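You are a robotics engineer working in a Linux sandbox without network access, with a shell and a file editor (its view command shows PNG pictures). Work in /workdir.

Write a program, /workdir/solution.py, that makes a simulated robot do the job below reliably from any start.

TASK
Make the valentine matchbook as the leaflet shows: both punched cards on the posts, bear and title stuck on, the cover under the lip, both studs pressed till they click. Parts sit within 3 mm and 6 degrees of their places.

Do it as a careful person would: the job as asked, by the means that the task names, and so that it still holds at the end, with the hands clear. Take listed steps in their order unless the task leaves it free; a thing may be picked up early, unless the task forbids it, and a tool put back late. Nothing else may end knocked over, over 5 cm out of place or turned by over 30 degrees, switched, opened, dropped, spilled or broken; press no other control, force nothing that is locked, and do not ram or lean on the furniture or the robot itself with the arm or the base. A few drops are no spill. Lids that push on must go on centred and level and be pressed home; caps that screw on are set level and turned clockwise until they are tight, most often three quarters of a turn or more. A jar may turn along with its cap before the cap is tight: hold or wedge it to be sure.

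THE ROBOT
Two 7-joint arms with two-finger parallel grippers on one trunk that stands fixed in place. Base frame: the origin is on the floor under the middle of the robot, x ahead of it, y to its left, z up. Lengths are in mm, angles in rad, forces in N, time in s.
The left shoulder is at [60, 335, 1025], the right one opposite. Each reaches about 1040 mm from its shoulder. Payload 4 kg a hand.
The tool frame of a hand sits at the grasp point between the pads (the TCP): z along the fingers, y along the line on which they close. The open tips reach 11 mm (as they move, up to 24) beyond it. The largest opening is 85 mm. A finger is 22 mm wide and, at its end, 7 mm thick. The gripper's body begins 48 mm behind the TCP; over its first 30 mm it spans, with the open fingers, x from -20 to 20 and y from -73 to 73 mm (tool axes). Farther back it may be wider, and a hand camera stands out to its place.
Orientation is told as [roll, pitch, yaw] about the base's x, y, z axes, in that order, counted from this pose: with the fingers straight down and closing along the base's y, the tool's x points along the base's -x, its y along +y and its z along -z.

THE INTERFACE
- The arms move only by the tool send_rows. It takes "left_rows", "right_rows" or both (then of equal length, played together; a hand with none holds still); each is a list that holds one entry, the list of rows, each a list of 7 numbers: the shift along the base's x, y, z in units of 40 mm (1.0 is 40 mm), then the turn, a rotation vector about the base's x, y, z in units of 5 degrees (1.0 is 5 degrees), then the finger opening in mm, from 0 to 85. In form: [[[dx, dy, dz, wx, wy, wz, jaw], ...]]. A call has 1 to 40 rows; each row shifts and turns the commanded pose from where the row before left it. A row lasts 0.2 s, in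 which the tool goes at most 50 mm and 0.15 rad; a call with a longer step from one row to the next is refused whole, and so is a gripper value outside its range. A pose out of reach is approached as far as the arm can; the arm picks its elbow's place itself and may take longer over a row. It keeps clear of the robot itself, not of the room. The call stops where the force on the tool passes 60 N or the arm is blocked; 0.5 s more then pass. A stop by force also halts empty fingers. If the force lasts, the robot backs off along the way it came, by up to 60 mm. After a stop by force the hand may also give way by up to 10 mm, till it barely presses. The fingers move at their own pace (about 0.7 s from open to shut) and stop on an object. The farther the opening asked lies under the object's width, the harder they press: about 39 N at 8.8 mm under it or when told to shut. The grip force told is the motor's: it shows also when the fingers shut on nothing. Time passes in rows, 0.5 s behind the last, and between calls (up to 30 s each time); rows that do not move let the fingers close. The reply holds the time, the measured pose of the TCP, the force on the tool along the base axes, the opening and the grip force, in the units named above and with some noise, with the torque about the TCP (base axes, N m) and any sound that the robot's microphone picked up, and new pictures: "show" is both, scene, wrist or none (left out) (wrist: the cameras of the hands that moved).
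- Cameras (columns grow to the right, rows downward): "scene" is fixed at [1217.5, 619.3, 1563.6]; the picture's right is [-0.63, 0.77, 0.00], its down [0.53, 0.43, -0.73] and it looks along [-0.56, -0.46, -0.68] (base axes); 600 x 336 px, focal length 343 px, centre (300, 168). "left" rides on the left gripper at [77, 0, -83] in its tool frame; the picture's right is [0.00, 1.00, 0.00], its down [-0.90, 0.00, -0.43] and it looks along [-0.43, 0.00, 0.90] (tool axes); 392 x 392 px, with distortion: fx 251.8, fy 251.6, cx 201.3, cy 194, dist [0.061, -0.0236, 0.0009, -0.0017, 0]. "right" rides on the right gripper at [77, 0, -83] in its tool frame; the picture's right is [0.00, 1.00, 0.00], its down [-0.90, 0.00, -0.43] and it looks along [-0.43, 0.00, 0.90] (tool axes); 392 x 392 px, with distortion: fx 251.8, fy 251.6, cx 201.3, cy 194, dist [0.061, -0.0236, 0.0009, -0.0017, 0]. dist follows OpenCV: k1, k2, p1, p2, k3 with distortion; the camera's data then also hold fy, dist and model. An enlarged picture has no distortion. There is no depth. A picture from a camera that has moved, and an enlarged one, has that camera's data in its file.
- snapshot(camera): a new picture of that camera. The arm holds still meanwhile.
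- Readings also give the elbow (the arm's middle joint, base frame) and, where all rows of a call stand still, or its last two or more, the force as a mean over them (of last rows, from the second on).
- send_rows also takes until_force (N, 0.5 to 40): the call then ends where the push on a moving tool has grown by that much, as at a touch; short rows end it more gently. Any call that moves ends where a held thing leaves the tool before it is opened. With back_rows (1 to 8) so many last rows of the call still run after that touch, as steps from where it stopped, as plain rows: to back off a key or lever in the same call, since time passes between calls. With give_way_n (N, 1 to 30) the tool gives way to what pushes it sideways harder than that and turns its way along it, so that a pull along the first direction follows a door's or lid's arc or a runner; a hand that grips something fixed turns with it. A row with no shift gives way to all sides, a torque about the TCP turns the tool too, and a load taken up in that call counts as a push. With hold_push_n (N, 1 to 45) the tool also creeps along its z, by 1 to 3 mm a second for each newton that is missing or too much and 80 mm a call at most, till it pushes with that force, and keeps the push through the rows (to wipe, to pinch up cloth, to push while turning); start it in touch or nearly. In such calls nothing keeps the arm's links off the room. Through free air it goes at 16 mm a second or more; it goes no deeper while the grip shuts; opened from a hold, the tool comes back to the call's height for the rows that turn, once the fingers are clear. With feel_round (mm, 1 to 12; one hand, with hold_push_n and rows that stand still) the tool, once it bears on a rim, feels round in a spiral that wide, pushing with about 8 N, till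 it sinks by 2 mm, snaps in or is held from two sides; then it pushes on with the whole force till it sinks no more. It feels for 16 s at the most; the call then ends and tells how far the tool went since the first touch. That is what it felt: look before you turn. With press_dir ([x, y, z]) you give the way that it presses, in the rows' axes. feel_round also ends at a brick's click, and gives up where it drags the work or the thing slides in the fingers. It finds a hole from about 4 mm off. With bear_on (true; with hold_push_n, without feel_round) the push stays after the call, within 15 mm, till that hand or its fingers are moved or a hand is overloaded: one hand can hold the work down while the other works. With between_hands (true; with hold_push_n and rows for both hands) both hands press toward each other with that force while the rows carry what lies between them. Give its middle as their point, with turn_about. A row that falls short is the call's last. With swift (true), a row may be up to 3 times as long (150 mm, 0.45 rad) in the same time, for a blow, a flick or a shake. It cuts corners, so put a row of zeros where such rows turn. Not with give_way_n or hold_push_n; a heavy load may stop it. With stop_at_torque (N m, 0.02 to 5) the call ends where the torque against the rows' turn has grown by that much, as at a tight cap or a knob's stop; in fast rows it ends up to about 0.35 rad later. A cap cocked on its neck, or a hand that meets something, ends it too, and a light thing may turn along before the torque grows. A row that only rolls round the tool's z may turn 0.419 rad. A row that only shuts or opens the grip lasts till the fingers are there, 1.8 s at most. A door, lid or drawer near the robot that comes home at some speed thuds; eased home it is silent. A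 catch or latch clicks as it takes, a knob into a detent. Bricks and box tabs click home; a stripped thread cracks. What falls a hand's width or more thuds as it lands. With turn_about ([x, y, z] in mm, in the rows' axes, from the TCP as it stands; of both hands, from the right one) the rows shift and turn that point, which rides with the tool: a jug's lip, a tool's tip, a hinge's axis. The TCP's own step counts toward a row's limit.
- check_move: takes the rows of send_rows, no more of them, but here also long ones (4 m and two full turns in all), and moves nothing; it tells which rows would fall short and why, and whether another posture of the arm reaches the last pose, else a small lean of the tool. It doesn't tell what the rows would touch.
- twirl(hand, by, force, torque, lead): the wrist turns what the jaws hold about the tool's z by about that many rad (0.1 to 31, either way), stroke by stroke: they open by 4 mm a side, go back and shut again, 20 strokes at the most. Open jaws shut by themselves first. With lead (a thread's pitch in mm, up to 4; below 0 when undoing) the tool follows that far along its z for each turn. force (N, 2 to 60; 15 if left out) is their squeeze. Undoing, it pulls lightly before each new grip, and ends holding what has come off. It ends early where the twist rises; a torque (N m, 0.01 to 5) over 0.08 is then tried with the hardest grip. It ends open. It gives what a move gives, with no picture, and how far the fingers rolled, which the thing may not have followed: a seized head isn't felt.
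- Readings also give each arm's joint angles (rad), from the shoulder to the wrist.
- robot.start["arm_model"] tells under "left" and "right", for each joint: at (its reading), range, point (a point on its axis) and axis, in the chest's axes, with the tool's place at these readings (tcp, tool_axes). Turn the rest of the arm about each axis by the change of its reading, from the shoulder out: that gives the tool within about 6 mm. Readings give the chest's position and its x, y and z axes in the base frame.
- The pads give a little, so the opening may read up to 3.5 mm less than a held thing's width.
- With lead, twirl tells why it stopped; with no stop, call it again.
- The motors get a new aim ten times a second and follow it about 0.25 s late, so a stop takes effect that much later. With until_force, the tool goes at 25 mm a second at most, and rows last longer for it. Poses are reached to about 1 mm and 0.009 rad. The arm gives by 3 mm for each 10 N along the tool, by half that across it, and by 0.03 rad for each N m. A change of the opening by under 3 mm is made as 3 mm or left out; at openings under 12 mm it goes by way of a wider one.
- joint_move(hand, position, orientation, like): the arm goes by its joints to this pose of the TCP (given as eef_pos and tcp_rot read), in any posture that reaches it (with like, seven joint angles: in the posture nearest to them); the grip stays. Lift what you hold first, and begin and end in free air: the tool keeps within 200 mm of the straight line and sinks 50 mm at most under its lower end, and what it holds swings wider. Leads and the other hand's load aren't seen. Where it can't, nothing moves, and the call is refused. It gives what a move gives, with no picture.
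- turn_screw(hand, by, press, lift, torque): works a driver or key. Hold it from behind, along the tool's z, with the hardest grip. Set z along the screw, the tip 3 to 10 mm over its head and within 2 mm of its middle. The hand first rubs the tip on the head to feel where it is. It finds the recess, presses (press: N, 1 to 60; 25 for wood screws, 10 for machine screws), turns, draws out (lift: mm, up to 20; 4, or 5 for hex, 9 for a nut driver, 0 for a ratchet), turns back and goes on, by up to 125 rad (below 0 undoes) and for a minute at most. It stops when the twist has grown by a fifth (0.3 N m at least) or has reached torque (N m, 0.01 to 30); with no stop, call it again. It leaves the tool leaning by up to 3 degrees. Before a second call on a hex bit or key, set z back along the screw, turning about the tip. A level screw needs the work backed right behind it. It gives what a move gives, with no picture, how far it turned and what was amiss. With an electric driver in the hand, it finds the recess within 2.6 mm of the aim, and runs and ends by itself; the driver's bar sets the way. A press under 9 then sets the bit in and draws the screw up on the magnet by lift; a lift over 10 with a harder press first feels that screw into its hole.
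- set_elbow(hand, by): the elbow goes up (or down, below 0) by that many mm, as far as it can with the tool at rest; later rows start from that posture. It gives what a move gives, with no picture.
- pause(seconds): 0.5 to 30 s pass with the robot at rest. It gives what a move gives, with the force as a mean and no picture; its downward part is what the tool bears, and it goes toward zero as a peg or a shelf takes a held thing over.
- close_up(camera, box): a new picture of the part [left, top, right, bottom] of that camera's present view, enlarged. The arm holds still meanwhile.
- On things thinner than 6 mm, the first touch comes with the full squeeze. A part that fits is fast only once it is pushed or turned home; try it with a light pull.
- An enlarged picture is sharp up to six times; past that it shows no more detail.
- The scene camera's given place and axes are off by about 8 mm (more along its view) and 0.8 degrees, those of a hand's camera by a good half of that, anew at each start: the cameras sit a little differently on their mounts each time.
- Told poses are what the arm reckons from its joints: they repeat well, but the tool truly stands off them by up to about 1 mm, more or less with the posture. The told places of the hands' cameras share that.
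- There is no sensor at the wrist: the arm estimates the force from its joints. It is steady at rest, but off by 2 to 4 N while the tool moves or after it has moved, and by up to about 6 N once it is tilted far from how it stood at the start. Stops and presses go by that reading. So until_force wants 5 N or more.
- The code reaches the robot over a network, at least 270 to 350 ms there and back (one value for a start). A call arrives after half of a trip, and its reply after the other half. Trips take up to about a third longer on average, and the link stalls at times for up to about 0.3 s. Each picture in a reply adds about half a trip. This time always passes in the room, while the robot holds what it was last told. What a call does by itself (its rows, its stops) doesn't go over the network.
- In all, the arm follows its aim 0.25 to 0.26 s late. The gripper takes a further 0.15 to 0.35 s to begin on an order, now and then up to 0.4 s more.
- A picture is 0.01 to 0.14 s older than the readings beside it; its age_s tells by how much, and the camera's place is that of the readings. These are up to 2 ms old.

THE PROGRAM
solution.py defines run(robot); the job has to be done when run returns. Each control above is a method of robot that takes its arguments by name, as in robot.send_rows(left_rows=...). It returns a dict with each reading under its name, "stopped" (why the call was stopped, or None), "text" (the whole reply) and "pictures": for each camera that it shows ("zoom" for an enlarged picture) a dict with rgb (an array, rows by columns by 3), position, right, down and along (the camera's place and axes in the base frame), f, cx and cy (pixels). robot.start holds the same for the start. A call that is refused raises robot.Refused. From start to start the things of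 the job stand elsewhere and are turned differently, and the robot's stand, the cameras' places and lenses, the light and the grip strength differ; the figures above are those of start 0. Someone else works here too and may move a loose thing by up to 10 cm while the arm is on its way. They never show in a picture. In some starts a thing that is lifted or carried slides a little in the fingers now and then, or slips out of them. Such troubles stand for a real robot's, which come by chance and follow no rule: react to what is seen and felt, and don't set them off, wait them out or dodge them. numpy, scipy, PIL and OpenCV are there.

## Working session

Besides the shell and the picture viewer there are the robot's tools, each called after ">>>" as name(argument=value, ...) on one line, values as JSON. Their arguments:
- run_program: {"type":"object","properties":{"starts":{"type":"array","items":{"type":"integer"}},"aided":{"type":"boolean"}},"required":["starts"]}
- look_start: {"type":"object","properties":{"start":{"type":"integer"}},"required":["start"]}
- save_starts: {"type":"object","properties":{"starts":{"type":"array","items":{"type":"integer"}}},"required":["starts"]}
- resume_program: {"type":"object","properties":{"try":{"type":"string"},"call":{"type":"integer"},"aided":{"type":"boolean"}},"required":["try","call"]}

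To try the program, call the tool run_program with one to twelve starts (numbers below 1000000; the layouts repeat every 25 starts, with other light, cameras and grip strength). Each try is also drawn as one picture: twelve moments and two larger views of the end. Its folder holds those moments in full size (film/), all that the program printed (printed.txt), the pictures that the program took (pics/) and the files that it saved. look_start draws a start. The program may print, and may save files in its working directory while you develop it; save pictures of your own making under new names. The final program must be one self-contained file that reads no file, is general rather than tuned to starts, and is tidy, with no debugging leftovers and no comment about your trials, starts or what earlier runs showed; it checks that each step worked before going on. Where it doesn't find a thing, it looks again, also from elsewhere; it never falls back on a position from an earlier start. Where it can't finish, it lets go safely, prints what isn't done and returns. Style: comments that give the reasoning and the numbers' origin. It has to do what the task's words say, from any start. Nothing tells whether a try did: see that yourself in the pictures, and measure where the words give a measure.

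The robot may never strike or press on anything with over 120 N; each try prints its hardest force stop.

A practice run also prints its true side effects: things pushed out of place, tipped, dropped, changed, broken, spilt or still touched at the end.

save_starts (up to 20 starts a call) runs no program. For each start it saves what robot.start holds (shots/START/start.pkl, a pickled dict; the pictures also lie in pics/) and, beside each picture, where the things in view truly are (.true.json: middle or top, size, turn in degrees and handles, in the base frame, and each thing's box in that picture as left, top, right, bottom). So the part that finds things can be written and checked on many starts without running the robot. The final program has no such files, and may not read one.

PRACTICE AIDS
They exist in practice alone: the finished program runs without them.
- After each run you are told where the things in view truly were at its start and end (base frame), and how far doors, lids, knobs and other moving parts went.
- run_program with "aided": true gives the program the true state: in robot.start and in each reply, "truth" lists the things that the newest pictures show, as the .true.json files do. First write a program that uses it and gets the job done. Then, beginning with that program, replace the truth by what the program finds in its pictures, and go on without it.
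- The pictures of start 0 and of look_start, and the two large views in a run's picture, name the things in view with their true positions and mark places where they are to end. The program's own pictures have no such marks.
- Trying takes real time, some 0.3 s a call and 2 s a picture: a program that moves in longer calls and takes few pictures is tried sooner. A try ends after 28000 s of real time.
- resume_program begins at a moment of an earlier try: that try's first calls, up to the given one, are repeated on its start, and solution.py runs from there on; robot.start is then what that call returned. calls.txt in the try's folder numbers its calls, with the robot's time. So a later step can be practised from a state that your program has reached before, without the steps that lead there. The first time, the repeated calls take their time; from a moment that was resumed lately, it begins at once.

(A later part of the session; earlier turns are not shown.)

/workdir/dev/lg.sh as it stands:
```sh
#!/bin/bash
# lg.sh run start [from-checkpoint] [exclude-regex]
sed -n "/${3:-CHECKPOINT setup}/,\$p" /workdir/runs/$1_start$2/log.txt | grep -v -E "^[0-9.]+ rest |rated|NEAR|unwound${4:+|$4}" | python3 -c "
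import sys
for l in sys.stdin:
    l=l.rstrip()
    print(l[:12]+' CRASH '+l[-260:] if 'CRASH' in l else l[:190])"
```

```bash
cd /workdir; cat src/f_studs.py
```

```text
# ---------------------------------------------------------------- studs

# A stud's frame lies in the middle of its head, z pointing away from the pin. Rims: radius and height.
HEAD = np.array([radius * heading(a) + z * UP for radius, z in ((7, -5.3), (7, 2.8), (5.2, 5.3)) for a in range(0, 360, 15)])
PIN = 11.0                                  # from the head's middle to the pin's point
# It can rest on its pin, on pin and rim, on its side, on its bevel or on its top.
RESTS = [turn(tilt * heading(a)) for tilt in (0, 43, 90, 137, 180) for a in range(0, 360, 15 if tilt % 180 else 360)]
ROUND = np.array([heading(a)[:2] for a in range(0, 360, 15)]).T
HOLDER = Outline(box(-7, 7, -7, 7), 8.5, holes=[(0, 0, 1.75)], spacing=1)
PINCHED = Outline([np.clip(7 * heading(a)[:2], (-7, -6.2), (7, 6.2)) for a in range(0, 360, 10)], 7.0)
JAW = 22                                    # the opening in which a stud is taken or left
OVERHEAD = 36                               # at this lean the camera looks straight down on a stud in the fingers
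SAG = 7                                     # unseen from above, a stud can slide down so far before its rim leaves the pads


def red_blobs(redness, pixel):
    """Patches of a stud's size, as (row, column) pairs, cut out in several ways.

    Red print that touches a stud is parted from it by a higher level, or trimmed off where it is under 5 mm wide.
    """
    for level, trim in itertools.product((0.15, 0.21, 0.27, 0.33, 0.37), (0, 2.4 / pixel)):
        red = binary_fill_holes(redness > level)        # highlights and lettering are no gaps
        _, cores, stats, _ = cv2.connectedComponentsWithStats(np.uint8(widened(~red, trim) == 0))
        for k in np.flatnonzero(stats[:, 4] * pixel ** 2 > 15):
            blob = np.argwhere(widened(cores == k, 1.5 * trim) * red)
            if (len(blob) * pixel ** 2 > 80 and np.ptp(blob, axis=0).max() * pixel < 24
                    and np.percentile(redness[tuple(blob.T)], 75) > level + 0.04):
                yield blob


def overhang(picture, extent, stud):
    """By how many mm the head at this frame sticks out of a silhouette, in each direction."""
    return ((picture.pixels(stud(HEAD)) @ ROUND).max(0) - extent) * picture.pixel_size(stud.origin)


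def silhouette(picture, point, reach, turns):
    """How far the head near a point extends in 24 directions, in pixels: the red patch that fits one of the turns best."""
    pixel, rated = picture.pixel_size(point), []
    models = np.array([overhang(picture, 0, Frame(point, axes)) for axes in turns])
    for blob in red_blobs(picture.redness(), pixel):
        extent = ((blob[:, ::-1] + 0.5) @ ROUND).max(0) + 0.35 / pixel      # its rounded edge is not quite as red
        shifts = (models - extent * pixel) @ ROUND.T / 12
        errors, distance = np.abs(models - extent * pixel - shifts @ ROUND).mean(1), np.linalg.norm(shifts[0])
        if distance < reach:
            rated.append((errors.min() + 0.02 * distance, extent))
    if not rated:
        raise Failure("no stud is to be seen where one should be")
    best = min(rating for rating, _ in rated)
    return next(extent for rating, extent in rated if rating < best + 0.15)     # in doubt, the one that is least cut


def fit_stud(views, guess, freedom):
    """Fit the head to (picture, silhouette) pairs. Gives its frame and the mean misfit in mm."""
    def moved(c):
        return Frame(guess.origin + c[:3], turn(c[3:]) @ guess.axes)

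    def errors(c):
        return np.concatenate([overhang(*view, moved(c)) for view in views])

    change = np.zeros(6)
    for weigh in (lambda r: r / 3, tamed):
        change = least_squares(lambda c: np.r_[weigh(errors(c) / 0.3), c / freedom], change, method="lm").x
    return moved(change), np.abs(errors(change)).mean()


def unlikeness(views, stud):
    """How badly the stud's turn fits: the outlines' misfit in mm without shift and swell, less a bonus for the pin.

    The outline hardly tells the head's top from its underside. The pin does, unless the head hides it.
    """
    free = np.column_stack([*ROUND, np.ones(24)])
    shape = np.eye(24) - free @ np.linalg.pinv(free)
    pin = stud(np.outer(np.linspace(6.5, 10, 8), -UP))
    brass = [np.median(np.nan_to_num(picture.sample(picture.yellowness(), pin))) for picture, _ in views
             if stud.local(picture.eye.origin)[2] < 0.42 * np.linalg.norm(stud.local(picture.eye.origin))]
    return np.mean([np.abs(shape @ overhang(*view, stud)) for view in views]) - (np.clip(max(brass), 0, 0.1) if brass else 0.05)


def stature(axes):
    """How high the middle of a stud that is turned so lies over the ground."""
    return -(np.vstack([HEAD, -PIN * UP]) @ axes[2]).min()


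def pin_at(held, axes, point):
    """The pose near these axes in which the held stud stands upright with its point there."""
    return posed(held(0, 0, -PIN), turn(np.degrees(np.cross(axes @ held.axes[:, 2], UP))) @ axes, point)


def lane(start, goal, boxes):
    """The corners of a way over the board that shuns edges: a stud that falls on one is flung aside, even off the table.

    Edges that face along x count most, as the table is narrow that way. One of 11 mm is worth a detour of 150 mm.
    """
    cells = plane_grid(Frame((0, 0, 0)), 200, 400, 4)
    step_x, step_y = np.gradient(heights(boxes, cells.reshape(-1, 3)).reshape(cells.shape[:2]))
    risk = 1 + cv2.GaussianBlur(0.6 * step_x ** 2 + 0.25 * step_y ** 2, (0, 0), 3)
    nodes = np.array([start[:2], goal[:2], *itertools.product(np.linspace(-70, 70, 9), range(-240, 141, 20))])
    lines = np.linspace(nodes[:, None], nodes[None], 50) - cells[0, 0, :2]
    costs = map_coordinates(risk, np.moveaxis(lines, -1, 0) / 4, order=1, mode="nearest").mean(0) * cdist(nodes, nodes)
    onward, way = dijkstra(costs + 10, indices=1, return_predecessors=True)[1], [0]     # a corner counts as 10 mm
    while way[-1] != 1:
        way.append(onward[way[-1]])
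    return nodes[way]


class Studs(Folds):
    """The studs lie about, standing or toppled. They are first stood in the holders, out of the hands' way."""

    def __init__(self, robot):
        super().__init__(robot)
        self.parked = {}                    # holder's place -> frame of the stud in it
        self.strays = []                    # points at which other studs were seen
        self.fastened = []                  # x of the posts that have their stud

    def obstacles(self, but):
        """What stands on the board, as boxes; a stud at `but` is left out."""
        boxes = grown(self.things()[2:], 1, 0.5)
        for point in self.strays + [stud.origin for stud in self.parked.values()]:
            x, y, z = self.board.local(point)
            if not near(point, but):
                boxes.append((x - 8, x + 8, y - 8, y + 8, z + 9, 0))
        return boxes

    def settled(self):
        """Where the studs are that need no more looking for."""
        return [stud.origin for stud in self.parked.values()] + [self.book(x, 43, STUD_TOP - 5) for x in self.fastened]

    def survey(self, shift):
        """Look over the board and the table round it for red things of a stud's size; `shift` varies the views."""
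        found = []
        for y in (shift - 190, shift + 70):
            picture = self.overview(y)
            plane, eye = self.board.moved((-15, y, -2)), picture.eye.origin
            redness = flatten(picture, picture.redness(), plane, 150, 150, 1.0)
            for blob in red_blobs(redness, 1.0):
                low = plane(*blob.mean(0) - 150, 0)
                high = low + (eye - low) * 14 / (eye - low)[2]      # on the book it lies that much higher
                on_book = np.all(np.abs(self.book.local(high)[:2]) < (35, 53))
                found.append((np.percentile(redness[tuple(blob.T)], 75), high if on_book else low))
        points = [point for strength, point in sorted(found, key=lambda entry: -entry[0]) if strength > 0.24]
        self.parked = {spot: stud for spot, stud in self.parked.items() if any(near(stud.origin, p) for p in points)}
        self.strays = []
        for point in points:
            if not any(near(point, other) for other in self.settled() + self.strays):
                self.strays.append(point)
        log("strays", *[self.board.local(p) for p in self.strays])

    def overview(self, y):
        """A picture of the board round this y: from the front, or from the right while the left hand is on the lip."""
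        view = (-90, 320, 25, -90) if self.left.busy else (-20, 360, 10, 180)
        self.make_way(self.right)
        self.travel(self.right, self.viewpoint(self.right, self.board(0, y, 0), *view, aside=25), jaw=85)
        return self.right.snapshot()

    def inspect(self, point, swings):
        """How a stud lies, from two views: from above with the hand swung by 0, from a side with it swung by 90."""
        arm, views = self.right, []
        self.make_way(arm)
        toward = -90 if self.left.busy else bearing(arm.shoulder - point)
        for swing in swings:
            self.travel(arm, self.viewpoint(arm, point, toward + swing, 160, 30, toward, aside=25), jaw=85)
            picture = arm.zoom(point, 30)
            views.append((picture, silhouette(picture, point, 20, RESTS)))
        middle = fit_stud(views, Frame(point), vec(20, 20, 20, 0.01, 0.01, 0.01))[0].origin
        stud = min((Frame(middle, axes) for axes in RESTS), key=lambda stud: unlikeness(views, stud))
        stud, error = fit_stud(views, stud, vec(20, 20, 20, 0.01, 0.01, 10))
        if error > 0.6 or any(near(middle, other) for other in self.settled()):
            raise Failure("the red thing is not a loose stud")
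        # Two views give the height to 2 mm only; the surface that it rests on gives it better.
        place = self.board.local(stud.origin) - stature(stud.axes) * UP
        levels = list(heights(self.things(), place + 5 * np.c_[ROUND.T, np.zeros(24)]))
        levels += [HOLDER_FLOOR for spot in HOLDERS if np.linalg.norm(place[:2] - spot) < 3]
        off = min(np.subtract(levels, place[2]), key=lambda off: abs(off - 1))      # its top shines, so it is seen too low
        stud = raised(stud, off if abs(off - 1) < 3 else max(1, min(levels) - place[2]))
        stud = fit_stud(views[:1], stud, vec(5, 5, 0.01, 0.01, 0.01, 5))[0]
        log("stud", self.board.local(stud.origin), stud.axes[:, 2], "error", error, "ground", place[2])
        return stud

    def stud_grips(self, stud, parking):
        """Poses in which to pinch a stud, each with the hand's lean when it puts the stud down.

        The hand turns a stud by a quarter turn at most, as it goes from leaning 60 degrees one way to 35 the other.
        """
        def grip(yaw, lean, dip=0, depth=None, aside=0):
            depth = depth or min(4.5 if tilt < 20 else 5.5, stature(stud.axes) - 1.5)   # to the head's rim, but off the ground
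            return pinch(stud.origin + aside * heading(yaw), orient(yaw, lean, yaw), 14, depth), lean - dip

        tilt, head = np.degrees(np.arccos(np.clip(stud.axes[2, 2], -1, 1))), bearing(stud.axes[:, 2])
        if tilt < 20:
            yield from (grip(yaw, lean) for lean in (OVERHEAD, 15, 50) for yaw in self.yaws())
        elif tilt < 160:
            dip, leans = (tilt, (60, 40, 20, -35, -20)) if parking else (tilt - 90, (0, 20, -20, 40, -35, 60))
            yield from (grip(head + 90 - 90 * way, lean, way * dip) for lean in leans for way in (1, -1)
                        if -36 < lean - way * dip < 61)
        elif not parking:
            yield from (grip(yaw, 60, 90) for yaw in self.yaws())
        if not parking:                     # in a tight spot any grip will do to get it out, best a square one
            yaws = sorted(head + np.arange(0, 360, 10), key=lambda yaw: abs((yaw - head + 45) % 90 - 45))
            yield from (grip(yaw, lean, 0, depth, aside) for depth in (None, 2, 0.5) for yaw in yaws
                        for lean, aside in ((0, 0), (27, 0), (-27, 0), (40, 0), (0, 8), (0, -8)))

    def yaws(self):
        return [self.board.yaw - 90 + a for a in sorted(range(-180, 180, 15), key=abs)]

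    def stud_moves(self, stud, holder):
        """Free moves (arm, grip, pose and stud's frame at the end): into a holder, else onto the open mat."""
        def fits(pose):
            return all(self.free(arm, raised(pose, up), opening, boxes, 0.5) for up, opening in ((0, 14), (0, JAW), (22, JAW)))

        boxes = self.obstacles(stud.origin)
        for (grip, lean), arm in itertools.product(self.stud_grips(stud, holder is not None), self.hands()):
            held = stud.seen_from(grip)
            height = MAT + stature(orient(0, lean) @ held.axes)
            ends = [holder(0, 0, 8)] if holder else [self.board(-68, y, height) for y in (-70, -10, 50)]
            for end, end_yaw in itertools.product(ends, self.yaws()) if fits(grip) else ():
                pose = posed(held.origin, orient(end_yaw, lean, end_yaw), end)
                lowest = self.board.local(pose(hand_balls(JAW)[:, :3]))[:, 2].min()
                pose = raised(pose, max(0, MAT + 1.5 - lowest))
                if fits(pose) and self.apart(arm.between(grip, pose, 20), 14):
                    yield arm, grip, pose, Frame(end, pose.axes @ held.axes)

    def plan_stud(self, stud, holder):
        """A move into the holder, else one after which there is such a move, else any into the open."""
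        to_the_mat = list(itertools.islice(self.stud_moves(stud, None), 60))
        for move in itertools.chain(self.stud_moves(stud, holder),
                                    (move for move in to_the_mat if any(self.stud_moves(move[3], holder))), to_the_mat):
            log("plan", move[0].side, move[0].lean_and_yaw(move[1].axes), move[0].lean_and_yaw(move[2].axes), self.board.local(move[3].origin))
            return move
        raise Failure("no hand can take the stud as it lies")

    @staticmethod
    def see_stud(picture, guess, spread, reach=8.0):
        """Correct a stud's place sideways, and a lying one's bearing. A poor outline leaves the guess as it is."""
        freedom = vec(spread, spread, 0.01, 0.01, 0.01, 5 if abs(guess.axes[2, 2]) < 0.9 else 0.01)
        stud, error = fit_stud([(picture, silhouette(picture, guess.origin, reach, [guess.axes]))], guess, freedom)
        log("see stud", stud.origin - guess.origin, rotvec(stud.axes @ guess.axes.T), error)
        return stud if error < 0.7 else guess

    def pick_stud(self, arm, stud, grip):
        """Gives the stud's frame in the tool's."""
        self.travel(arm, raised(grip, 22), jaw=JAW, height=30)
        seen = self.see_stud(arm.zoom(stud.origin, 22), stud, 5)
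        arm.lower(grip.seen_from(stud).carried_by(seen), 8, 3, 0)
        held = seen.seen_from(arm.tool)
        held.origin[1] = 0                  # the fingers bring it to the middle
        arm.seize(14.5, 0)                  # 14 mm across, 16 from top to point
        arm.shift(7 * UP, speed=4)
        return held

    def ferry(self, arm, held, goal):
        """Carry a stud slowly and as low as the things on the board allow, so that it stays near if it falls."""
        def poses(corners):
            """At the table's height, 10 mm apart, the hand turning evenly on the way."""
            lengths = np.r_[0, np.linalg.norm(np.diff(corners, axis=0), axis=1).cumsum()]
            steps = arm.between(Frame((0, 0, 0), arm.tool.axes), Frame(lengths[-1] * UP, goal.axes), 10)
            points = [self.board(*(np.interp(step.origin[2], lengths, c) for c in corners.T), TABLE + PIN) for step in steps]
            return [posed(held.origin, step.axes, point) for step, point in zip(steps, points)]

        def lift(pose):
            return next((up for up in range(0, 80, 2) if clearance(raised(pose, up).seen_from(self.board), balls, boxes) > 4), 80)

        things = self.obstacles(arm.tool(held.origin))
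        balls, boxes = np.vstack([hand_balls(14), [*held.origin, PIN]]), ROOM + grown(things, 0, SAG - 3)
        corners = lane(*self.board.local([arm.tool(held.origin), goal(held.origin)]), ROOM + things)
        for way in (poses(corners), poses(corners[[0, -1]])):       # straight on if the arm cannot go round
            lifts = [lift(pose) for pose in way]
            for end, pose in ((0, arm.tool), (-1, goal)):
                lifts[end] = max(lifts[end], pose.origin[2] - way[end].origin[2])
            way = list(map(raised, way, maximum_filter1d(lifts, 5)))        # the arm lags by a row or two
            if all(map(arm.reaches, way)) and self.apart(way, 14):
                break
        log("lane", corners.round(), len(way), np.array([self.board.local(p(held.origin))[2] - PIN for p in way]).round().astype(int))
        arm.go(*way, speed=12)

    def peer(self, arm, held, axes, hole):
        """Hold the stud short of a hole so that one picture shows both. Gives it and the stud's frame in the tool's."""
        pose = pin_at(held, axes, hole - 24 * heading(bearing(axes[:, 0])) + 5 * UP)
        self.ferry(arm, held, pose)
        arm.lower(pose, 3, 0)
        stud = held.carried_by(arm.tool)
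        picture = arm.zoom([hole, stud.origin], 13)
        if axes[2, 0] > 0:                  # only from above does its rim show between the fingers
            rim = Frame(stud(0, 0, 2), turn(arm.tool.yaw * UP))
            # In the fingers' shadow it is darker than all around it, as well as redder.
            red, green = picture.red(), picture.rgb[..., 1]
            image = np.minimum(red - 1.6 * green, 0) - 0.7 * green
            seen = fit(picture, image, rim, PINCHED, 3, vec(2, 0.4, 0.01, 0.01, 0.01, 0.01))[0]
            log("held stud", seen.seen_from(rim).origin); keep("peer", picture, rim=rim)
            held = Frame(stud.origin + seen.origin - rim.origin, stud.axes).seen_from(arm.tool)
        truth(arm.robot, "press stud", cam=arm.side)
        return picture, held

    def park(self, arm, held, axes, holder):
        def depth():
            return -holder.local(held.carried_by(arm.tool)(0, 0, -PIN))[2]

        picture, held = self.peer(arm, held, axes, holder.origin)
        holder, agree = fit(picture, picture.red(), holder, HOLDER, 3.5, vec(4, 4, 1.5, 0.01, 0.01, 3))
        log("holder", holder.seen_from(self.board), agree.mean())
        if agree.mean() < 0.5:
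            raise Failure("the holder is not where it should be")
        arm.lower(pin_at(held, axes, holder.origin), SAG + 2, 4, 2.5, 1.5)
        arm.press(4, step=2.5, depth=10)
        log("in holder", depth(), arm.reading("ft_force"))
        if depth() < 2:
            arm.feel_round()
            log("felt round", depth(), arm.reading("ft_force"))
        arm.ease()
        arm.release(JAW)
        arm.shift(22 * UP, speed=6)
        truth(arm.robot, "press stud", cam=arm.side)

    def stand_up(self, point, swings):
        """Bring the stud near this point into a free holder."""
        def room(spot):
            place, others = self.board(*spot, 0), [other for other in self.strays if not near(other, point)]
            return min([60] + [np.linalg.norm(other - place) for other in others]) + near(place, point)

        spot = max((spot for spot in HOLDERS if spot not in self.parked), key=room)
        holder = self.board.moved((*spot, HOLDER_TOP))
        for _ in range(6):
            stud = self.inspect(point, swings)
            self.strays = [other for other in self.strays if not near(other, stud.origin)]
            if stud.axes[2, 2] > 0.9 and np.linalg.norm(holder.local(stud.origin)[:2]) < 4:
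                self.parked[spot] = stud
                return
            arm, grip, pose, end = self.plan_stud(stud, holder)
            self.make_way(arm)
            held = self.pick_stud(arm, stud, grip)
            if near(end.origin, holder.origin):
                self.park(arm, held, pose.axes, holder)
            else:
                self.ferry(arm, held, pose)
                arm.lower(pose, 5, 0)
                arm.release(JAW)
                arm.send([], rest=5)        # let it come to rest between the fingers
                arm.shift(22 * UP, speed=6)
            point = end.origin
        raise Failure("the stud does not stay as it is put")

    def in_the_way(self, point):
        """Whether a stray stud lies where the fingers go to take a parked one or to press it in."""
        return (np.all(np.abs(self.book.local(point)[:2]) < (45, 60))
                or any(np.linalg.norm((point - stud.origin)[:2]) < 35 for stud in self.parked.values()))

    def gather_studs(self, count):
        """See to it that so many studs stand in the holders. One is enough if it sets the left hand free."""
        failures = 0
        while failures < 8:
            before = len(self.parked)
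            with self.guarded():
                self.survey((0, 0, -50, 50)[failures % 4])
                enough = self.parked and self.left.busy and (failures >= 4 or not any(map(self.in_the_way, self.strays)))
                if enough or len(self.parked) >= count:
                    return
                if self.strays:             # glare may spoil the view from above, so every other try does without
                    self.stand_up(self.strays[failures // 2 % len(self.strays)], (-90 * (failures % 2), 90))
            failures += len(self.parked) <= before
        raise GiveUp("a stud cannot be found or stood up")

    def fasten(self, x):
        """Press a stud from a holder into the post at x."""
        def point():
            return socket.local(held.carried_by(arm.tool)(0, 0, -PIN))

        if len(self.parked) + len(self.fastened) < 2:       # one has fallen, and may lie in the way
            self.gather_studs(2 - len(self.fastened))
        arm, axes = self.right, self.book.axes @ orient(-90, OVERHEAD, -90)
        stud = self.parked.pop(min(self.parked))
        held = self.pick_stud(arm, stud, pinch(stud.origin, axes, 14, 4.5))
        drift = np.zeros(3)                 # by how much the point went astray when it missed
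        for _ in range(3):
            picture, held = self.peer(arm, held, axes, self.book(x, 43, LIP_TOP + SAG - 4))
            socket = self.see_socket(picture, x)
            lip = np.nanmedian(picture.sample(picture.redness(), plane_grid(self.book.moved((x, 37, LIP_TOP)), 4, 2, 1)))
            log("lip check", lip)
            if lip < 0.1:
                raise Failure("the red lip does not lie over the post and the cover")
            snaps = self.shared["snaps"]
            arm.lower(pin_at(held, axes, socket(-drift)), SAG + 3, SAG + 1, 4, 2.5)
            log("over socket", point())
            arm.press(5, depth=16)
            log("entered", point(), arm.reading("ft_force"))
            drift += point() * (1, 1, 0)
            arm.press(22)                   # it clicks at about 15 N; as it may have sagged, its depth would tell nothing
            log("pressed", point(), arm.reading("ft_force"))
            arm.ease()
            if self.shared["snaps"] > snaps:
                self.fastened.append(x)
                arm.release(JAW)
                arm.shift(22 * UP, speed=6)
                return
            arm.shift(10 * UP, speed=3)
        raise Failure("the stud does not click into its post")
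```

```bash
cd /workdir; dev/lg.sh 090 138 | sed -n '/^854/,$p' | head -70; echo ------; dev/lg.sh 090 151 | sed -n '/^200/,$p' | head -40; echo -----; dev/lg.sh 090 147 | sed -n '/^225/,$p' | head -30
```

```text
854.3 TROUBLE forced drop stud2 0.66
854.3    TRUE red press stud:[598, -101, 765] y-5.0 t90 | red press stud:[659, 15, 780] y-117.0 t0
864.4 strays [-42.34, -73.86, -2.0] [-75.29, -267.88, -2.0]
883.2 stud [-41.37, -74.42, -4.0] [-0.1, -1.0, -0.0] error 0.19 ground -11.67
883.2 plan right [0.0, -0.0, -5.62] [0.0, -0.0, -90.14] [-68.0, -70.0, -4.0]
893.4 see stud [-0.86, 0.65, -0.0] [0.0, 0.0, 0.48] 0.24
901.0 no grip 16.10 33.60
903.2 TROUBLE the right hand did not get a grip
903.2    TRUE red press stud:[598, -104, 765] y-5.0 t90 | red press stud:[659, 15, 780] y-117.0 t0
912.8 strays [-43.74, -75.63, -2.0]
927.9 stud [-42.06, -76.06, -4.0] [-0.09, -1.0, 0.0] error 0.23 ground -11.47
927.9 plan right [0.0, -0.0, -5.07] [0.0, -0.0, -90.14] [-68.0, -70.0, -4.0]
938.3 see stud [-1.16, -0.25, -0.0] [-0.0, 0.0, -0.05] 0.24
946.0 no grip 16.10 33.60
948.3 TROUBLE the right hand did not get a grip
948.3    TRUE red press stud:[597, -107, 765] y-5.0 t90 | red press stud:[659, 15, 780] y-117.0 t0
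957.3 strays [-43.05, -79.15, -2.0]
976.2 stud [-42.61, -79.67, -4.0] [-0.08, -1.0, -0.0] error 0.18 ground -11.73
976.2 plan right [2.21, 26.91, -4.7] [27.0, -0.06, -90.14] [-68.0, -70.0, -4.0]
981.8 see stud [-0.61, 0.66, -0.0] [-0.0, 0.0, -0.14] 0.20
989.3 no grip 16.10 33.70
991.6 TROUBLE the right hand did not get a grip
991.6    TRUE red press stud:[598, -109, 765] y-6.0 t90 | red press stud:[659, 15, 780] y-117.0 t0
1001.1 strays [-43.12, -81.51, -2.0] [-74.51, -267.41, -2.0]
1016.1 stud [-42.18, -81.15, -4.0] [-0.1, -0.99, 0.0] error 0.22 ground -11.19
1016.1 plan right [2.81, 26.85, -5.96] [27.0, -0.06, -90.14] [-68.0, -70.0, -4.0]
1021.4 see stud [-0.96, 0.11, -0.0] [-0.0, 0.0, -0.09] 0.20
1029.2 no grip 16.10 33.70
1031.4 TROUBLE the right hand did not get a grip
1031.4    TRUE red press stud:[597, -111, 765] y-5.0 t90 | red press stud:[659, 15, 780] y-117.0 t0
1040.9 strays [-43.56, -84.04, -2.0] [-74.89, -267.37, -2.0]
1059.8 stud [-42.49, -84.09, -4.0] [-0.07, -1.0, 0.0] error 0.20 ground -11.34
1059.8 plan right [1.82, 26.94, -3.87] [27.0, -0.06, -90.14] [-68.0, -70.0, -4.0]
1065.5 see stud [-0.73, 1.03, -0.0] [-0.0, 0.0, -1.01] 0.20
1073.4 no grip 16.10 33.80
1075.7 TROUBLE the right hand did not get a grip
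1075.7    TRUE red press stud:[597, -113, 765] y-4.0 t90 | red press stud:[659, 15, 780] y-117.0 t0
1085.2 strays [-44.01, -84.56, -2.0]
1100.0 stud [-42.44, -85.79, -4.0] [-0.08, -1.0, 0.0] error 0.18 ground -11.29
1100.0 plan right [2.22, 26.91, -4.73] [27.0, -0.06, -90.14] [-68.0, -70.0, -4.0]
1105.6 see stud [-1.09, 0.35, -0.0] [-0.0, 0.0, -0.04] 0.20
1113.3 no grip 16.10 34.10
1115.4 TROUBLE the right hand did not get a grip
1115.4    TRUE red press stud:[597, -115, 765] y-5.0 t90 | red press stud:[659, 15, 780] y-117.0 t0
1124.8 strays [-43.39, -87.91, -2.0]
1143.6 stud [-42.92, -88.62, -4.0] [-0.08, -1.0, 0.0] error 0.21 ground -11.66
1143.6 plan right [2.06, 26.92, -4.38] [27.0, -0.06, -90.14] [-68.0, -70.0, -4.0]
1148.7 see stud [-0.84, 1.0, -0.0] [-0.0, 0.0, -0.54] 0.21
1156.2 no grip 16.10 33.90
1158.5 TROUBLE the right hand did not get a grip
1158.5    TRUE red press stud:[597, -118, 765] y-5.0 t90 | red press stud:[659, 15, 780] y-117.0 t0
1161.3 CRASH CRASH 1161.3 CRASH make:1881>persist:1829>fasten:1790>gather_studs:1782 GiveUp('a stud cannot be found or stood up')
------
200.9 TROUBLE forced drop parked 0.78
200.9    TRUE red press stud:[591, -109, 765] y-24.0 t90 | red press stud:[722, -56, 766] y81.0 t0
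211.3 strays [82.53, -26.16, -2.0] [-50.75, -79.67, -2.0] [-76.3, -265.91, -2.0]
222.1 stud [-49.6, -81.23, -4.0] [-0.42, -0.91, 0.0] error 0.20 ground -11.99
222.1 plan right [11.31, 24.52, -24.77] [27.0, -0.04, -90.09] [-68.0, -70.0, -4.0]
227.0 see stud [-0.4, 0.05, -0.0] [-0.0, 0.0, -0.1] 0.19
234.5 no grip 16.10 32.10
236.6 TROUBLE the right hand did not get a grip
236.6    TRUE red press stud:[591, -112, 765] y-23.0 t90 | red press stud:[722, -56, 766] y81.0 t0
245.6 strays [82.82, -25.83, -2.0] [-50.44, -83.5, -2.0]
265.8 stud [-50.17, -84.56, -4.0] [-0.37, -0.93, 0.0] error 0.18 ground -12.11
265.8 plan right [10.03, 25.07, -21.81] [27.0, -0.04, -90.09] [-68.0, -70.0, -4.0]
270.9 see stud [-0.54, 0.84, -0.0] [-0.0, 0.0, -1.89] 0.21
278.5 no grip 16.10 32.70
280.7 TROUBLE the right hand did not get a grip
280.7    TRUE red press stud:[590, -114, 765] y-23.0 t90 | red press stud:[722, -56, 766] y81.0 t0
290.1 strays [82.2, -25.74, -2.0] [-51.85, -86.27, -2.0] [-76.11, -266.64, -2.0]
296.5 TROUBLE no stud is to be seen where one should be
296.5    TRUE red press stud:[590, -114, 765] y-23.0 t90 | red press stud:[722, -56, 766] y81.0 t0
309.7 strays [82.71, -25.96, -2.0] [-51.24, -86.0, -2.0] [-76.21, -266.0, -2.0]
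318.4 TROUBLE no stud is to be seen where one should be
318.4    TRUE red press stud:[590, -114, 765] y-23.0 t90 | red press stud:[722, -56, 766] y81.0 t0
336.1 strays [82.54, -25.93, -2.0] [-52.03, -83.98, -2.0]
346.9 stud [-50.87, -85.97, -4.0] [-0.4, -0.92, 0.0] error 0.20 ground -11.89
346.9 plan right [10.87, 24.71, -23.75] [27.0, -0.04, -90.09] [-68.0, -70.0, -4.0]
352.0 see stud [-0.59, 0.43, -0.0] [-0.0, 0.0, 0.03] 0.20
359.8 no grip 16.10 32.70
361.8 TROUBLE the right hand did not get a grip
361.8    TRUE red press stud:[589, -116, 765] y-23.0 t90 | red press stud:[722, -56, 766] y81.0 t0
371.0 strays [82.71, -25.74, -2.0] [-52.42, -87.12, -2.0]
389.7 stud [-51.65, -88.02, -4.0] [-0.36, -0.93, 0.0] error 0.20 ground -11.65
389.7 plan right [9.74, 25.18, -21.14] [27.0, -0.04, -90.09] [-68.0, -70.0, -4.0]
394.8 see stud [-0.57, 0.68, -0.0] [-0.0, 0.0, -1.65] 0.20
402.3 no grip 16.10 33.00
404.3 TROUBLE the right hand did not get a grip
404.3    TRUE red press stud:[588, -118, 765] y-22.0 t90 | red press stud:[722, -56, 766] y81.0 t0
407.1 CRASH  CRASH 407.1 CRASH make:1881>gather_studs:1782 GiveUp('a stud cannot be found or stood up')
-----
225.0 TROUBLE forced drop parked 0.75
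225.0    TRUE red press stud:[571, -313, 766] y95.0 t180
235.2 strays [-69.65, -182.77, -2.0] [-116.78, -213.62, -2.0]
251.1 stud [-114.81, -214.4, -12.0] [0.15, -0.99, -0.0] error 0.17 ground -18.82
251.1 plan right [-4.0, 26.7, 8.52] [27.0, -0.04, -90.09] [-68.0, -70.0, -4.0]
257.1 see stud [-0.66, -0.37, -0.0] [-0.0, 0.0, 0.41] 0.20
264.6 no grip 16.40 32.90
266.8 TROUBLE the right hand did not get a grip
266.8    TRUE red press stud:[525, -345, 757] y11.0 t90 | red press stud:[571, -313, 766] y95.0 t180
276.4 strays [-69.54, -182.29, -2.0] [-116.24, -213.24, -2.0]
295.8 stud [-114.43, -217.48, -12.0] [0.17, -0.98, 0.0] error 0.14 ground -19.07
295.8 plan right [-4.72, 26.59, 10.06] [27.0, -0.04, -90.09] [-68.0, -70.0, -4.0]
302.0 see stud [-0.62, -0.0, -0.0] [-0.0, 0.0, 1.04] 0.21
309.6 no grip 16.40 33.20
311.9 TROUBLE the right hand did not get a grip
311.9    TRUE red press stud:[525, -348, 757] y12.0 t90
321.5 strays [-69.48, -182.48, -2.0] [-115.51, -217.35, -2.0]
337.1 stud [-69.16, -182.57, -5.7] [-0.0, -0.0, -1.0] error 0.14 ground -11.23
337.1 plan right [60.0, -0.09, -90.09] [-30.0, 0.05, -90.09] [-68.0, -70.0, -4.01]
342.3 see stud [0.09, 1.31, -0.0] [0.0, -0.0, 0.0] 0.21
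351.1 lane [[-69.0, -182.0], [-68.0, -70.0]] 13 [7, 7, 7, 7, 7, 7, 5, -5, -5, -5, -5, -5, -5]
374.9 stud [-67.49, -68.58, -4.0] [0.02, -1.0, 0.0] error 0.20 ground -11.59
374.9 plan right [59.99, 1.08, -88.97] [-28.97, 7.81, -105.09] [-75.0, -160.0, 5.5]
379.5 see stud [-0.15, 0.58, -0.0] [0.0, 0.0, -0.74] 0.15
388.7 lane [[-68.0, -68.0], [-81.0, -183.0]] 14 [-7, -7, -7, -7, -7, -5, -1, 7, 7, 7, 7, 7, 7, 7]
395.4    TRUE red press stud:[525, -348, 757] y12.0 t90 | red press stud:[559, -313, 779] y-114.0 t0
395.4 holder <[-75.22, -160.54, -2.81] y0.43 t0.0> 0.99
405.8 in holder -0.20 [-1.2, -0.6, 7.8]
415.4    REPLY right the right tool went since the first touch: [1.1, 3.3, -4.4] / stopped in row 3 (right hand): it sank and bears again, or is held from two sides; the commanded pose is no
415.4 felt round 4.49 [0.8, -1.4, -0.2]
```

```bash
cd /workdir; cat src/a_base.py
```

```text
"""Make the valentine matchbook: cards on the posts, bear, cover, lip, studs, title.

Lengths are in mm, angles in degrees, forces in N.  Places on the book are given in the book's frame:
origin in the middle of the back panel's upper face, y along the wrap toward the lip, z up.
The sizes of the parts were measured in enlarged pictures, their places on the book in the leaflet.
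"""
import itertools
from contextlib import contextmanager, suppress
from functools import cache

import cv2
import numpy as np
from scipy.ndimage import binary_fill_holes, gaussian_filter1d, map_coordinates, maximum_filter1d
from scipy.optimize import least_squares, linprog
from scipy.sparse.csgraph import dijkstra
from scipy.spatial.distance import cdist
from scipy.spatial.transform import Rotation

UP = np.array([0.0, 0.0, 1.0])
DOWN = np.diag([-1.0, 1.0, -1.0])           # tool axes at roll = pitch = yaw = 0
CAMERA = np.array([77.0, 0.0, -83.0])       # the hand camera's place in the tool frame
WRIST, REACH = 309.0, (258.0, 722.0)        # arm model: wrist behind the TCP; shoulder to wrist can be 243 to 731
YAW_RANGE = {"left": (-35.0, 305.0), "right": (-305.0, 25.0)}   # what the last joint allows
POSTURE = (-40, 25, -45, 80, 20, 85, 100)   # joint angles at rest; the right arm's are counted as a mirror image


class Failure(Exception):
    """A step could not be done; the text says what was seen or felt."""


class Slip(Failure):
    """What the fingers held has left them."""


class GiveUp(Exception):
    """Trying again has not helped."""


# ---------------------------------------------------------------- geometry

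def vec(*values):
    return np.array(values, float)


def turn(rotvec):
    return Rotation.from_rotvec(np.radians(rotvec)).as_matrix()


def rotvec(matrix):
    return np.degrees(Rotation.from_matrix(matrix).as_rotvec())


def heading(angle):
    return vec(np.cos(np.radians(angle)), np.sin(np.radians(angle)), 0)


def bearing(direction):
    return np.degrees(np.arctan2(direction[1], direction[0]))


def orient(yaw, tilt=0.0, toward=0.0):
    """Tool axes for fingers pointing down at this yaw, the wrist then leant by tilt toward a bearing."""
    return turn(tilt * heading(toward + 90)) @ turn(yaw * UP) @ DOWN


def tip(opening):
    """How far the finger tips lie beyond the TCP: 11 mm open, 24.5 shut, on a 57.5 mm link."""
    return np.sqrt(57.5 ** 2 - (37 - (85.4 - opening) / 2) ** 2) - 33


class Frame:
    """A place with axes; calling it turns local coordinates into the base frame."""

    def __init__(self, origin, axes=np.eye(3)):
        self.origin, self.axes = np.array(origin, float), axes

    def __call__(self, *point):
        return self.origin + np.asarray(point[0] if len(point) == 1 else point, float) @ self.axes.T

    def local(self, points):
        return (np.asarray(points, float) - self.origin) @ self.axes

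    def moved(self, shift, spin=(0, 0, 0)):
        return Frame(self(shift), self.axes @ turn(spin))

    def seen_from(self, other):
        return Frame(other.local(self.origin), other.axes.T @ self.axes)

    def carried_by(self, other):
        return Frame(other(self.origin), other.axes @ self.axes)

    @property
    def yaw(self):
        return bearing(self.axes[:, 0])

    def level(self):
        return Frame(self.origin, turn(self.yaw * UP))


def posed(anchor, axes, point):
    """The pose that brings a point of the tool (anchor) to a point of the room."""
    return Frame(point - axes @ anchor, axes)


def raised(frame, by):
    return Frame(frame.origin + by * UP, frame.axes)


def near(a, b):
    """Whether two sightings are of one thing; the narrowest things here are 14 mm wide."""
    return np.linalg.norm((a - b)[:2]) < 13


def carrying(held, place):
    """The pose that brings a part, which sits in the tool's frame as `held`, to a place."""
    return Frame((0, 0, 0)).seen_from(held).carried_by(place)


# ---------------------------------------------------------------- pictures

def tint(rgb, shade=0.33):
    """Colours on a log scale on which a shadow counts `shade` times as much as a change of hue."""
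    logs = np.log(np.float32(rgb) + 10)
    return logs - (1 - shade) * logs.mean(-1, keepdims=True)


class Picture:
    """A picture whose camera pose is corrected by the calibration of the hand that took it."""

    def __init__(self, data, arm):
        self.data, self.arm = data, arm
        self.rgb = data["rgb"].astype(np.float32)
        axes = np.column_stack([data["right"], data["down"], data["along"]])
        self.told = Frame(data["position"] - arm.skew, Rotation.from_matrix(axes).as_matrix())
        self.eye = self.mounted(arm.mount, arm.bias)

    def mounted(self, mount, bias):
        return Frame(self.told.origin + bias, self.told.axes).moved(mount[:3], mount[3:])

    def pixels(self, points):
        d, local = self.data, self.eye.local(points)
        depth = np.maximum(local[..., 2], 1.0)
        x, y = np.clip(local[..., 0] / depth, -1.2, 1.2), np.clip(local[..., 1] / depth, -1.2, 1.2)
        k1, k2, p1, p2, k3 = d["dist"] if d.get("dist") is not None else np.zeros(5)
        r2 = x * x + y * y
        gain = 1 + r2 * (k1 + r2 * (k2 + r2 * k3))
        u = x * gain + 2 * p1 * x * y + p2 * (r2 + 2 * x * x)
        v = y * gain + p1 * (r2 + 2 * y * y) + 2 * p2 * x * y
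        return np.stack([d["cx"] + d["f"] * u, d["cy"] + d.get("fy", d["f"]) * v], -1)

    def sample(self, image, points):
        """Values of a one-channel image at 3-D points; NaN outside the picture."""
        px = self.pixels(points) - 0.5
        return map_coordinates(image, [px[..., 1], px[..., 0]], order=1, cval=np.nan)

    def pixel_size(self, point):
        return np.linalg.norm(point - self.eye.origin) / self.data["f"]

    def red(self):
        """The mat is dark blue-green, so every part stands out from it in the red channel."""
        return self.rgb[..., 0]

    def redness(self):
        """About 0.4 on a stud, 0.27 on the lip and the title, under 0.15 on all else near the board."""
        red, green, _ = cv2.split(cv2.GaussianBlur(self.rgb, (0, 0), 0.8))
        return (red - green) / (red + green + 20)

    def yellowness(self):
        """0.15 or more on the brass of posts and pins, about 0 on all else."""
        _, green, blue = cv2.split(cv2.GaussianBlur(self.rgb, (0, 0), 0.6))
        return (green - blue) / (green + blue + 100)

    def colour(self, points):
        return np.nan_to_num([np.nanmedian(self.sample(self.rgb[..., k], points)) for k in range(3)])

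    def likeness(self, colour, shade, limit):
        """Brightest where the picture has this colour; all that differs by over `limit` is equally dark."""
        change = tint(cv2.GaussianBlur(self.rgb, (0, 0), 0.8), shade) - tint(colour, shade)
        return -np.minimum(np.linalg.norm(change, axis=2), limit).astype(np.float32)


def plane_grid(frame, half_x, half_y, step):
    x, y = np.meshgrid(np.arange(-half_x, half_x + step / 2, step),
                       np.arange(-half_y, half_y + step / 2, step), indexing="ij")
    return frame(np.stack([x, y, 0 * x], -1))


class Outline:
    """Points along a flat part's edge, on its upper face, with their outward normals."""

    def __init__(self, corners, thickness, holes=(), spacing=2.0, margin=2.0):
        corners = np.array([(x, y, 0.0) for x, y in corners]).reshape(-1, 3)
        points, normals = [], []
        for a, b in zip(corners, np.roll(corners, -1, 0)):
            length = np.linalg.norm(b - a)
            inset = min(margin, length / 3)
            for s in np.linspace(inset, length - inset, max(1, int(length / spacing))):
                points.append(a + (b - a) * s / length)
                normals.append(np.cross(b - a, UP) / length)
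        for (x, y, radius), angle in itertools.product(holes, range(0, 360, 20)):
            points.append(vec(x, y, 0) + radius * heading(angle))
            normals.append(-heading(angle))
        self.corners, self.thickness = corners, thickness
        self.points, self.normals = np.array(points), np.array(normals)


def box(x0, x1, y0, y1):
    return [(x0, y0), (x1, y0), (x1, y1), (x0, y1)]


def trace(picture, image, frame, outline, reach):
    """Look up to `reach` across the outline for the step from bright inside to dark outside.

    Gives which points found one, the rays to it in the camera's axes, and each one's uncertainty.
    """
    pixel = picture.pixel_size(frame.origin)
    blur = max(reach / 8, pixel)
    s = np.arange(-reach - 2 * blur, reach + 2 * blur, blur / 2)
    lines = outline.points[:, None] + s[:, None] * outline.normals[:, None]
    profile = picture.sample(image, frame(lines))
    seen = np.isfinite(profile).all(1)
    fall = -gaussian_filter1d(np.nan_to_num(profile), 2, axis=1, order=1, mode="nearest")
    rows, peak = np.arange(len(fall)), fall[:, 3:-3].argmax(1) + 3
    before, top, after = (fall[rows, peak + k] for k in (-1, 0, 1))
    seen &= (top >= before) & (top >= after) & (top > 0)
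    if seen.any():
        seen &= top > 0.3 * np.percentile(top[seen], 75)
    offset = s[peak] + blur / 4 * (before - after) / np.minimum(before - 2 * top + after, -1e-6)
    found = outline.points + offset[:, None] * outline.normals
    # An edge that faces the camera shows its cut side too, which may pass for part or for ground.
    view = frame.local(picture.eye.origin) - outline.points
    side = outline.thickness * np.maximum((view * outline.normals).sum(1) / view[:, 2], 0)
    found -= 0.5 * side[:, None] * outline.normals
    return seen, picture.eye.local(frame(found[seen])), (max(reach / 8, 0.5 * pixel, 0.1) + side)[seen]


def misfit(eye, frame, outline, seen, rays, sigma):
    """By how many sigmas the traced rays miss the outline when the part lies at `frame`."""
    eye = eye.seen_from(frame)
    rays = rays @ eye.axes.T
    hits = eye.origin - rays * (eye.origin[2] / rays[:, 2:])
    return ((hits - outline.points[seen]) * outline.normals[seen]).sum(1) / sigma


def tamed(residuals):
    """Cauchy weighting, so that edges of fingers, shadows or print do not pull a fit."""
    return np.sign(residuals) * np.sqrt(np.log1p(residuals ** 2))


FLAT = vec(20, 20, 0.01, 0.01, 0.01, 20)    # how free each of x, y, z and the three turns is in a fit


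def fit(picture, image, frame, outline, reach=8.0, freedom=FLAT):
    """Draw an outline onto a part's edges, coarse to fine. Gives its frame and the points that agree."""
    change, agree = np.zeros(6), np.zeros(len(outline.points), bool)
    finest = max(min(reach, 1.2), 3 * picture.pixel_size(frame.origin))
    for r in np.geomspace(max(reach, finest), finest, 4):
        edges = trace(picture, image, frame.moved(change[:3], change[3:]), outline, r)
        if edges[0].sum() < 8:
            return frame, agree

        def errors(c):
            return misfit(picture.eye, frame.moved(c[:3], c[3:]), outline, *edges)

        change = least_squares(lambda c: np.r_[tamed(errors(c)), c / freedom], change,
                               x_scale=np.minimum(freedom, 1), method="lm").x
    agree[np.flatnonzero(edges[0])[np.abs(errors(change)) < 2.5]] = True
    return frame.moved(change[:3], change[3:]), agree


# ---------------------------------------------------------------- arms

class Arm:
    """One arm, worked in base coordinates that are corrected by its own small `bias`."""

    def __init__(self, robot, side, shared):
        self.robot, self.side, self.shared = robot, side, shared
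        sign = 1 if side == "left" else -1
        self.shoulder = vec(60, sign * 335, 1025)
        self.home = Frame((480, sign * 420, 1100), orient(sign * 90))     # higher than anything on the table
        self.lens = robot.start["pictures"][side]
        self.mount, self.bias, self.skew, self.skews = np.zeros(6), np.zeros(3), np.zeros(3), []
        self.jaw = 85.0
        self.aim = self.tool
        self.busy = False                   # while it has to stay where it is
        self.source = None                  # while it holds something: the pose in which it took it

    def call(self, control, **arguments):
        try:
            return getattr(self.robot, control)(**arguments)
        except self.robot.Refused as refusal:
            self.aim = self.tool
            raise Failure(f"the {self.side} arm refused {control}: {refusal}") from refusal

    def reading(self, name):
        return self.shared["reply"][f"{self.side}_{name}"]

    @property
    def tool(self):
        return Frame(self.reading("eef_pos") + self.bias,
                     Rotation.from_euler("xyz", self.reading("tcp_rot")).as_matrix() @ DOWN)

    @property
    def support(self):
        """The upward force on the tool."""
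        return self.reading("ft_force")[2]

    def lean_and_yaw(self, axes):
        """Split an orientation into a lean and a yaw within the wrist's range, so turns go the right way round."""
        back = -axes[:, 2]
        lean = np.degrees(np.arccos(np.clip(back[2], -1, 1))) * heading(bearing(back) + 90)
        yaw = bearing((turn(-lean) @ axes @ DOWN)[:, 0])
        middle = np.mean(YAW_RANGE[self.side])
        return np.r_[lean[:2], middle + (yaw - middle + 180) % 360 - 180]

    def reaches(self, pose):
        low, high = YAW_RANGE[self.side]
        return (REACH[0] < np.linalg.norm(pose(0, 0, -WRIST) - self.shoulder) < REACH[1]
                and low <= self.lean_and_yaw(pose.axes)[2] <= high)

    def stands_at(self, pose):
        error = self.tool.seen_from(pose)
        return np.linalg.norm(error.origin) < 4 and np.linalg.norm(rotvec(error.axes)) < 3

    @property
    def flipped(self):
        """Whether the wrist has bent over backward, after which the other joints soon run into their ends."""
        return self.reading("joint angles")[5] < 0

    def between(self, start, goal, speed):
        """Poses from one to another, at steps of `speed` mm and at most 7.5 degrees."""
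        a, b = self.lean_and_yaw(start.axes), self.lean_and_yaw(goal.axes)
        count = int(max(np.linalg.norm(goal.origin - start.origin) / speed, np.linalg.norm(b - a) / 7.5)) + 1
        return [Frame(origin, turn(vec(*angles[:2], 0)) @ orient(angles[2]))
                for origin, angles in zip(np.linspace(start.origin, goal.origin, count + 1), np.linspace(a, b, count + 1))]

    def rows_to(self, pose, speed):
        rows = []
        for step in self.between(self.aim, pose, speed)[1:]:
            rows.append([*(step.origin - self.aim.origin) / 40, *rotvec(step.axes @ self.aim.axes.T) / 5, self.jaw])
            self.aim = step
        return rows

    def send(self, rows, rest=1, **options):
        rows = np.array(rows + [[0] * 6 + [self.jaw]] * rest, float).tolist()
        for first in range(0, len(rows), 40):
            reply = self.call("send_rows", **{f"{self.side}_rows": [rows[first:first + 40]]}, **options)
            self.shared["reply"] = reply
            self.shared["snaps"] += "heard: snap" in reply["text"]
            log_reply(self, reply)
            if reply["stopped"]:
                self.aim = self.tool
                if "left the tool" in reply["stopped"]:
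                    self.source = None
                    raise Slip(f"something slipped out of the {self.side} hand")
                raise Failure(f"the {self.side} hand was stopped: {reply['stopped']}")

    def follow(self, *poses, speed=35.0, rest=1):
        """Go on from the commanded pose, as is right while touching something."""
        self.send([row for pose in poses for row in self.rows_to(pose, speed)], rest)

    def play(self, steps, speed):
        """Follow (pose, opening) pairs."""
        rows = []
        for pose, self.jaw in steps:
            rows += self.rows_to(pose, speed)
        self.send(rows, rest=2)

    def pose_at(self, angles):
        """Where the tool stands at these joint angles, by the arm's model."""
        model = self.robot.start["arm_model"][self.side]
        pose = Frame(model["tcp"], np.transpose(model["tool_axes"]))
        for change, point, axis in reversed(list(zip(angles - model["at"], model["point"], model["axis"]))):
            spin = turn(np.degrees(change) * np.array(axis))
            pose = Frame(point + spin @ (pose.origin - point), spin @ pose.axes)
        return Frame(pose.origin + self.robot.start["chest position"], pose.axes)

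    def unwind(self):
        """Take up the rest posture, every joint far from its ends. A joint move strays too far if it is over 100 degrees."""
        now, goal = np.array(self.reading("joint angles")), np.radians(POSTURE)
        low = self.tool.origin[2] < self.home.origin[2] - 50
        start = now + low * (goal - now) * vec(0, 0.6, 0, 0.6, 0, 0, 0)     # shoulder and elbow first, to get off the table
        stages = np.linspace(start, goal, int(np.degrees(np.abs(goal - now).max()) / 100) * 2 + 2)[1 - low:-1]
        for pose, angles in [(self.pose_at(angles), angles) for angles in stages] + [(self.home, goal)]:
            self.shared["reply"] = self.call(
                "joint_move", hand=self.side, position=pose.origin.tolist(), like=angles.tolist(),
                orientation=Rotation.from_matrix(pose.axes @ DOWN).as_euler("xyz").tolist())
            log("unwound", self.side, np.degrees(self.reading("joint angles")).round(), self.tool.origin)
        self.aim = self.tool

    def shift(self, by, speed=10.0, rest=1):
        self.follow(Frame(self.aim.origin + by, self.aim.axes), speed=speed, rest=rest)

    def go(self, *poses, speed=35.0, jaw=None):
        """Go through free air, from the measured pose so that errors do not add up."""
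        self.aim = self.tool
        self.jaw = self.jaw if jaw is None else jaw
        self.follow(*poses, speed=speed)

    def lower(self, pose, *heights):
        """Come down over a pose by way of these heights.

        Joint friction scatters each stop by about 0.3 mm, so only half of what is left gets corrected.
        """
        self.go(raised(pose, heights[0]), speed=10)
        for height in heights[1:]:
            error = self.tool.seen_from(self.aim)
            self.aim = self.aim.moved(error.origin / 2, rotvec(error.axes) / 2)
            self.follow(raised(pose, height), speed=2)

    def grip(self, opening):
        self.jaw = opening
        self.send([], rest=5)
        return self.reading("grip_width")

    def seize(self, width, *openings):
        """Close on a thing of this width, to the first of these openings that gives a firm grip."""
        pose, before = self.aim, self.jaw
        for opening in openings:
            if abs(self.grip(opening) - (width - 1)) < 2.5 and self.reading("grasp_force") > 10:      # the pads give
                self.source = pose
                return
        log("no grip", self.reading("grip_width"), self.reading("grasp_force"))
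        self.grip(before)
        raise Failure(f"the {self.side} hand did not get a grip")

    def release(self, opening):
        self.source = None
        self.grip(opening)

    def steer(self, spot, sink=0.0):
        """The arm yields aslant under load and drags what it bears on. This step takes that drift from a spot back."""
        self.shift(0.8 * (spot - self.tool.origin) * vec(1, 1, 0) - UP * sink, speed=1.0, rest=2)

    def press(self, force, step=2.0, depth=40.0):
        """Sink until the tool bears `force` more than now, or something clicks. Says whether it got that far.

        A force stop would make the other hand give way too, so this goes by steps.
        """
        base, spot, snaps = self.support, self.tool.origin, self.shared["snaps"]
        for _ in range(int(depth / step)):
            self.steer(spot, step)
            if self.support - base >= force or self.shared["snaps"] > snaps:
                return True
        return False

    def feel_round(self):
        """Feel for a hole within 4 mm. Such a call always ends with a stop."""
        with suppress(Failure):
            self.send([], rest=3, hold_push_n=5, feel_round=4, press_dir=[0, 0, -1])

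    def ease(self):
        """Take the load off without dragging what the tool bears on."""
        self.follow(self.tool, speed=3, rest=2)

    def picture(self, data):
        """The told places of camera and tool disagree by one shift that is fixed in the room and one that rides on the hand.

        The tool's place is what counts, so both shifts are fitted to all pictures so far and taken off.
        """
        self.skews.append(np.column_stack([np.eye(3), self.tool.axes, data["position"] + self.bias - self.tool(CAMERA)]))
        table = np.vstack(self.skews)
        self.skew = table[-3:, :6] @ np.linalg.lstsq(table[:, :6], table[:, 6], rcond=None)[0]
        return Picture(data, self)

    def snapshot(self):
        return self.picture(self.call("snapshot", camera=self.side)["pictures"][self.side])

    def zoom(self, points, margin=10.0):
        """An enlarged picture that holds these points with a margin in mm around them."""
        tool = self.tool
        axes = tool.axes @ np.column_stack([(0, 1, 0), (-0.902, 0, -0.431), (-0.431, 0, 0.902)])
        view = Picture(dict(self.lens, position=tool(CAMERA) - self.bias + self.skew,
                            right=axes[:, 0], down=axes[:, 1], along=axes[:, 2]), self)
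        points, size = np.atleast_2d(points), view.rgb.shape[0]
        px = np.clip(view.pixels(points), 0, size)
        half = np.ptp(px, axis=0).max() / 2 + margin / view.pixel_size(points.mean(0))
        half = int(np.clip(half, size / 12 + 1, size / 2))
        u, v = np.clip((px.min(0) + px.max(0)) / 2, half, size - half).astype(int).tolist()
        reply = self.call("close_up", camera=self.side, box=[u - half, v - half, u + half, v + half])
        return self.picture(reply["pictures"]["zoom"])
```

```bash
cd /workdir; grep -h "no grip" runs/08*_start*/log.txt runs/090*/log.txt | awk '{print $4}' | sort -n | uniq -c; sed -n 1,5p runs/090_start138/calls.txt; grep -n "def log_reply" -A14 dev/*.py | head -40
```

```text
      1 0.00
      7 16.00
     11 16.10
      7 16.40
1 1.3 s send_rows
2 5.7 s joint_move
3 6.9 s send_rows
4 10.5 s joint_move
5 13.8 s send_rows
dev/dbg.py:72:def log_reply(arm,reply):
dev/dbg.py-73-    extra=[l for l in reply['text'].split('\n') if l and not l.startswith(('time_s','left_','right_','chest','left joints allow','right joints allow')) and 'stops so far' not in l]
dev/dbg.py-74-    q=np.degrees(arm.reading('joint angles')); lim=np.array([175,126,175,145,175,117,175])
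dev/dbg.py-75-    if (np.abs(q)>lim-8).any() or q[3]<12: extra.append('NEAR LIMIT')
dev/dbg.py-76-    if extra: log('   REPLY',arm.side,' / '.join(extra)[:330],'q',np.degrees(arm.reading('joint angles')).round(),'tool',arm.tool.origin)
dev/dbg.py-77-
dev/dbg.py-78-NAMES=['setup','parts','parked','blue','pink','bear','folded','stud1','stud2','title']
dev/dbg.py-79-def short(name):
dev/dbg.py-80-    return next((n for n,k in zip(NAMES,['finding the wrap','finding the parts','standing','blue','pink','bear','folding','first stud','second stud','title']) if k in name),name)
dev/dbg.py-81-def where():
dev/dbg.py-82-    import traceback,sys
dev/dbg.py-83-    return '>'.join(f'{f.name}:{f.lineno}' for f in traceback.extract_tb(sys.exc_info()[2]))[-200:]
dev/dbg.py-84-def run(robot):
dev/dbg.py-85-    _T[1]=robot.start
dev/dbg.py-86-    try: job(robot)
```

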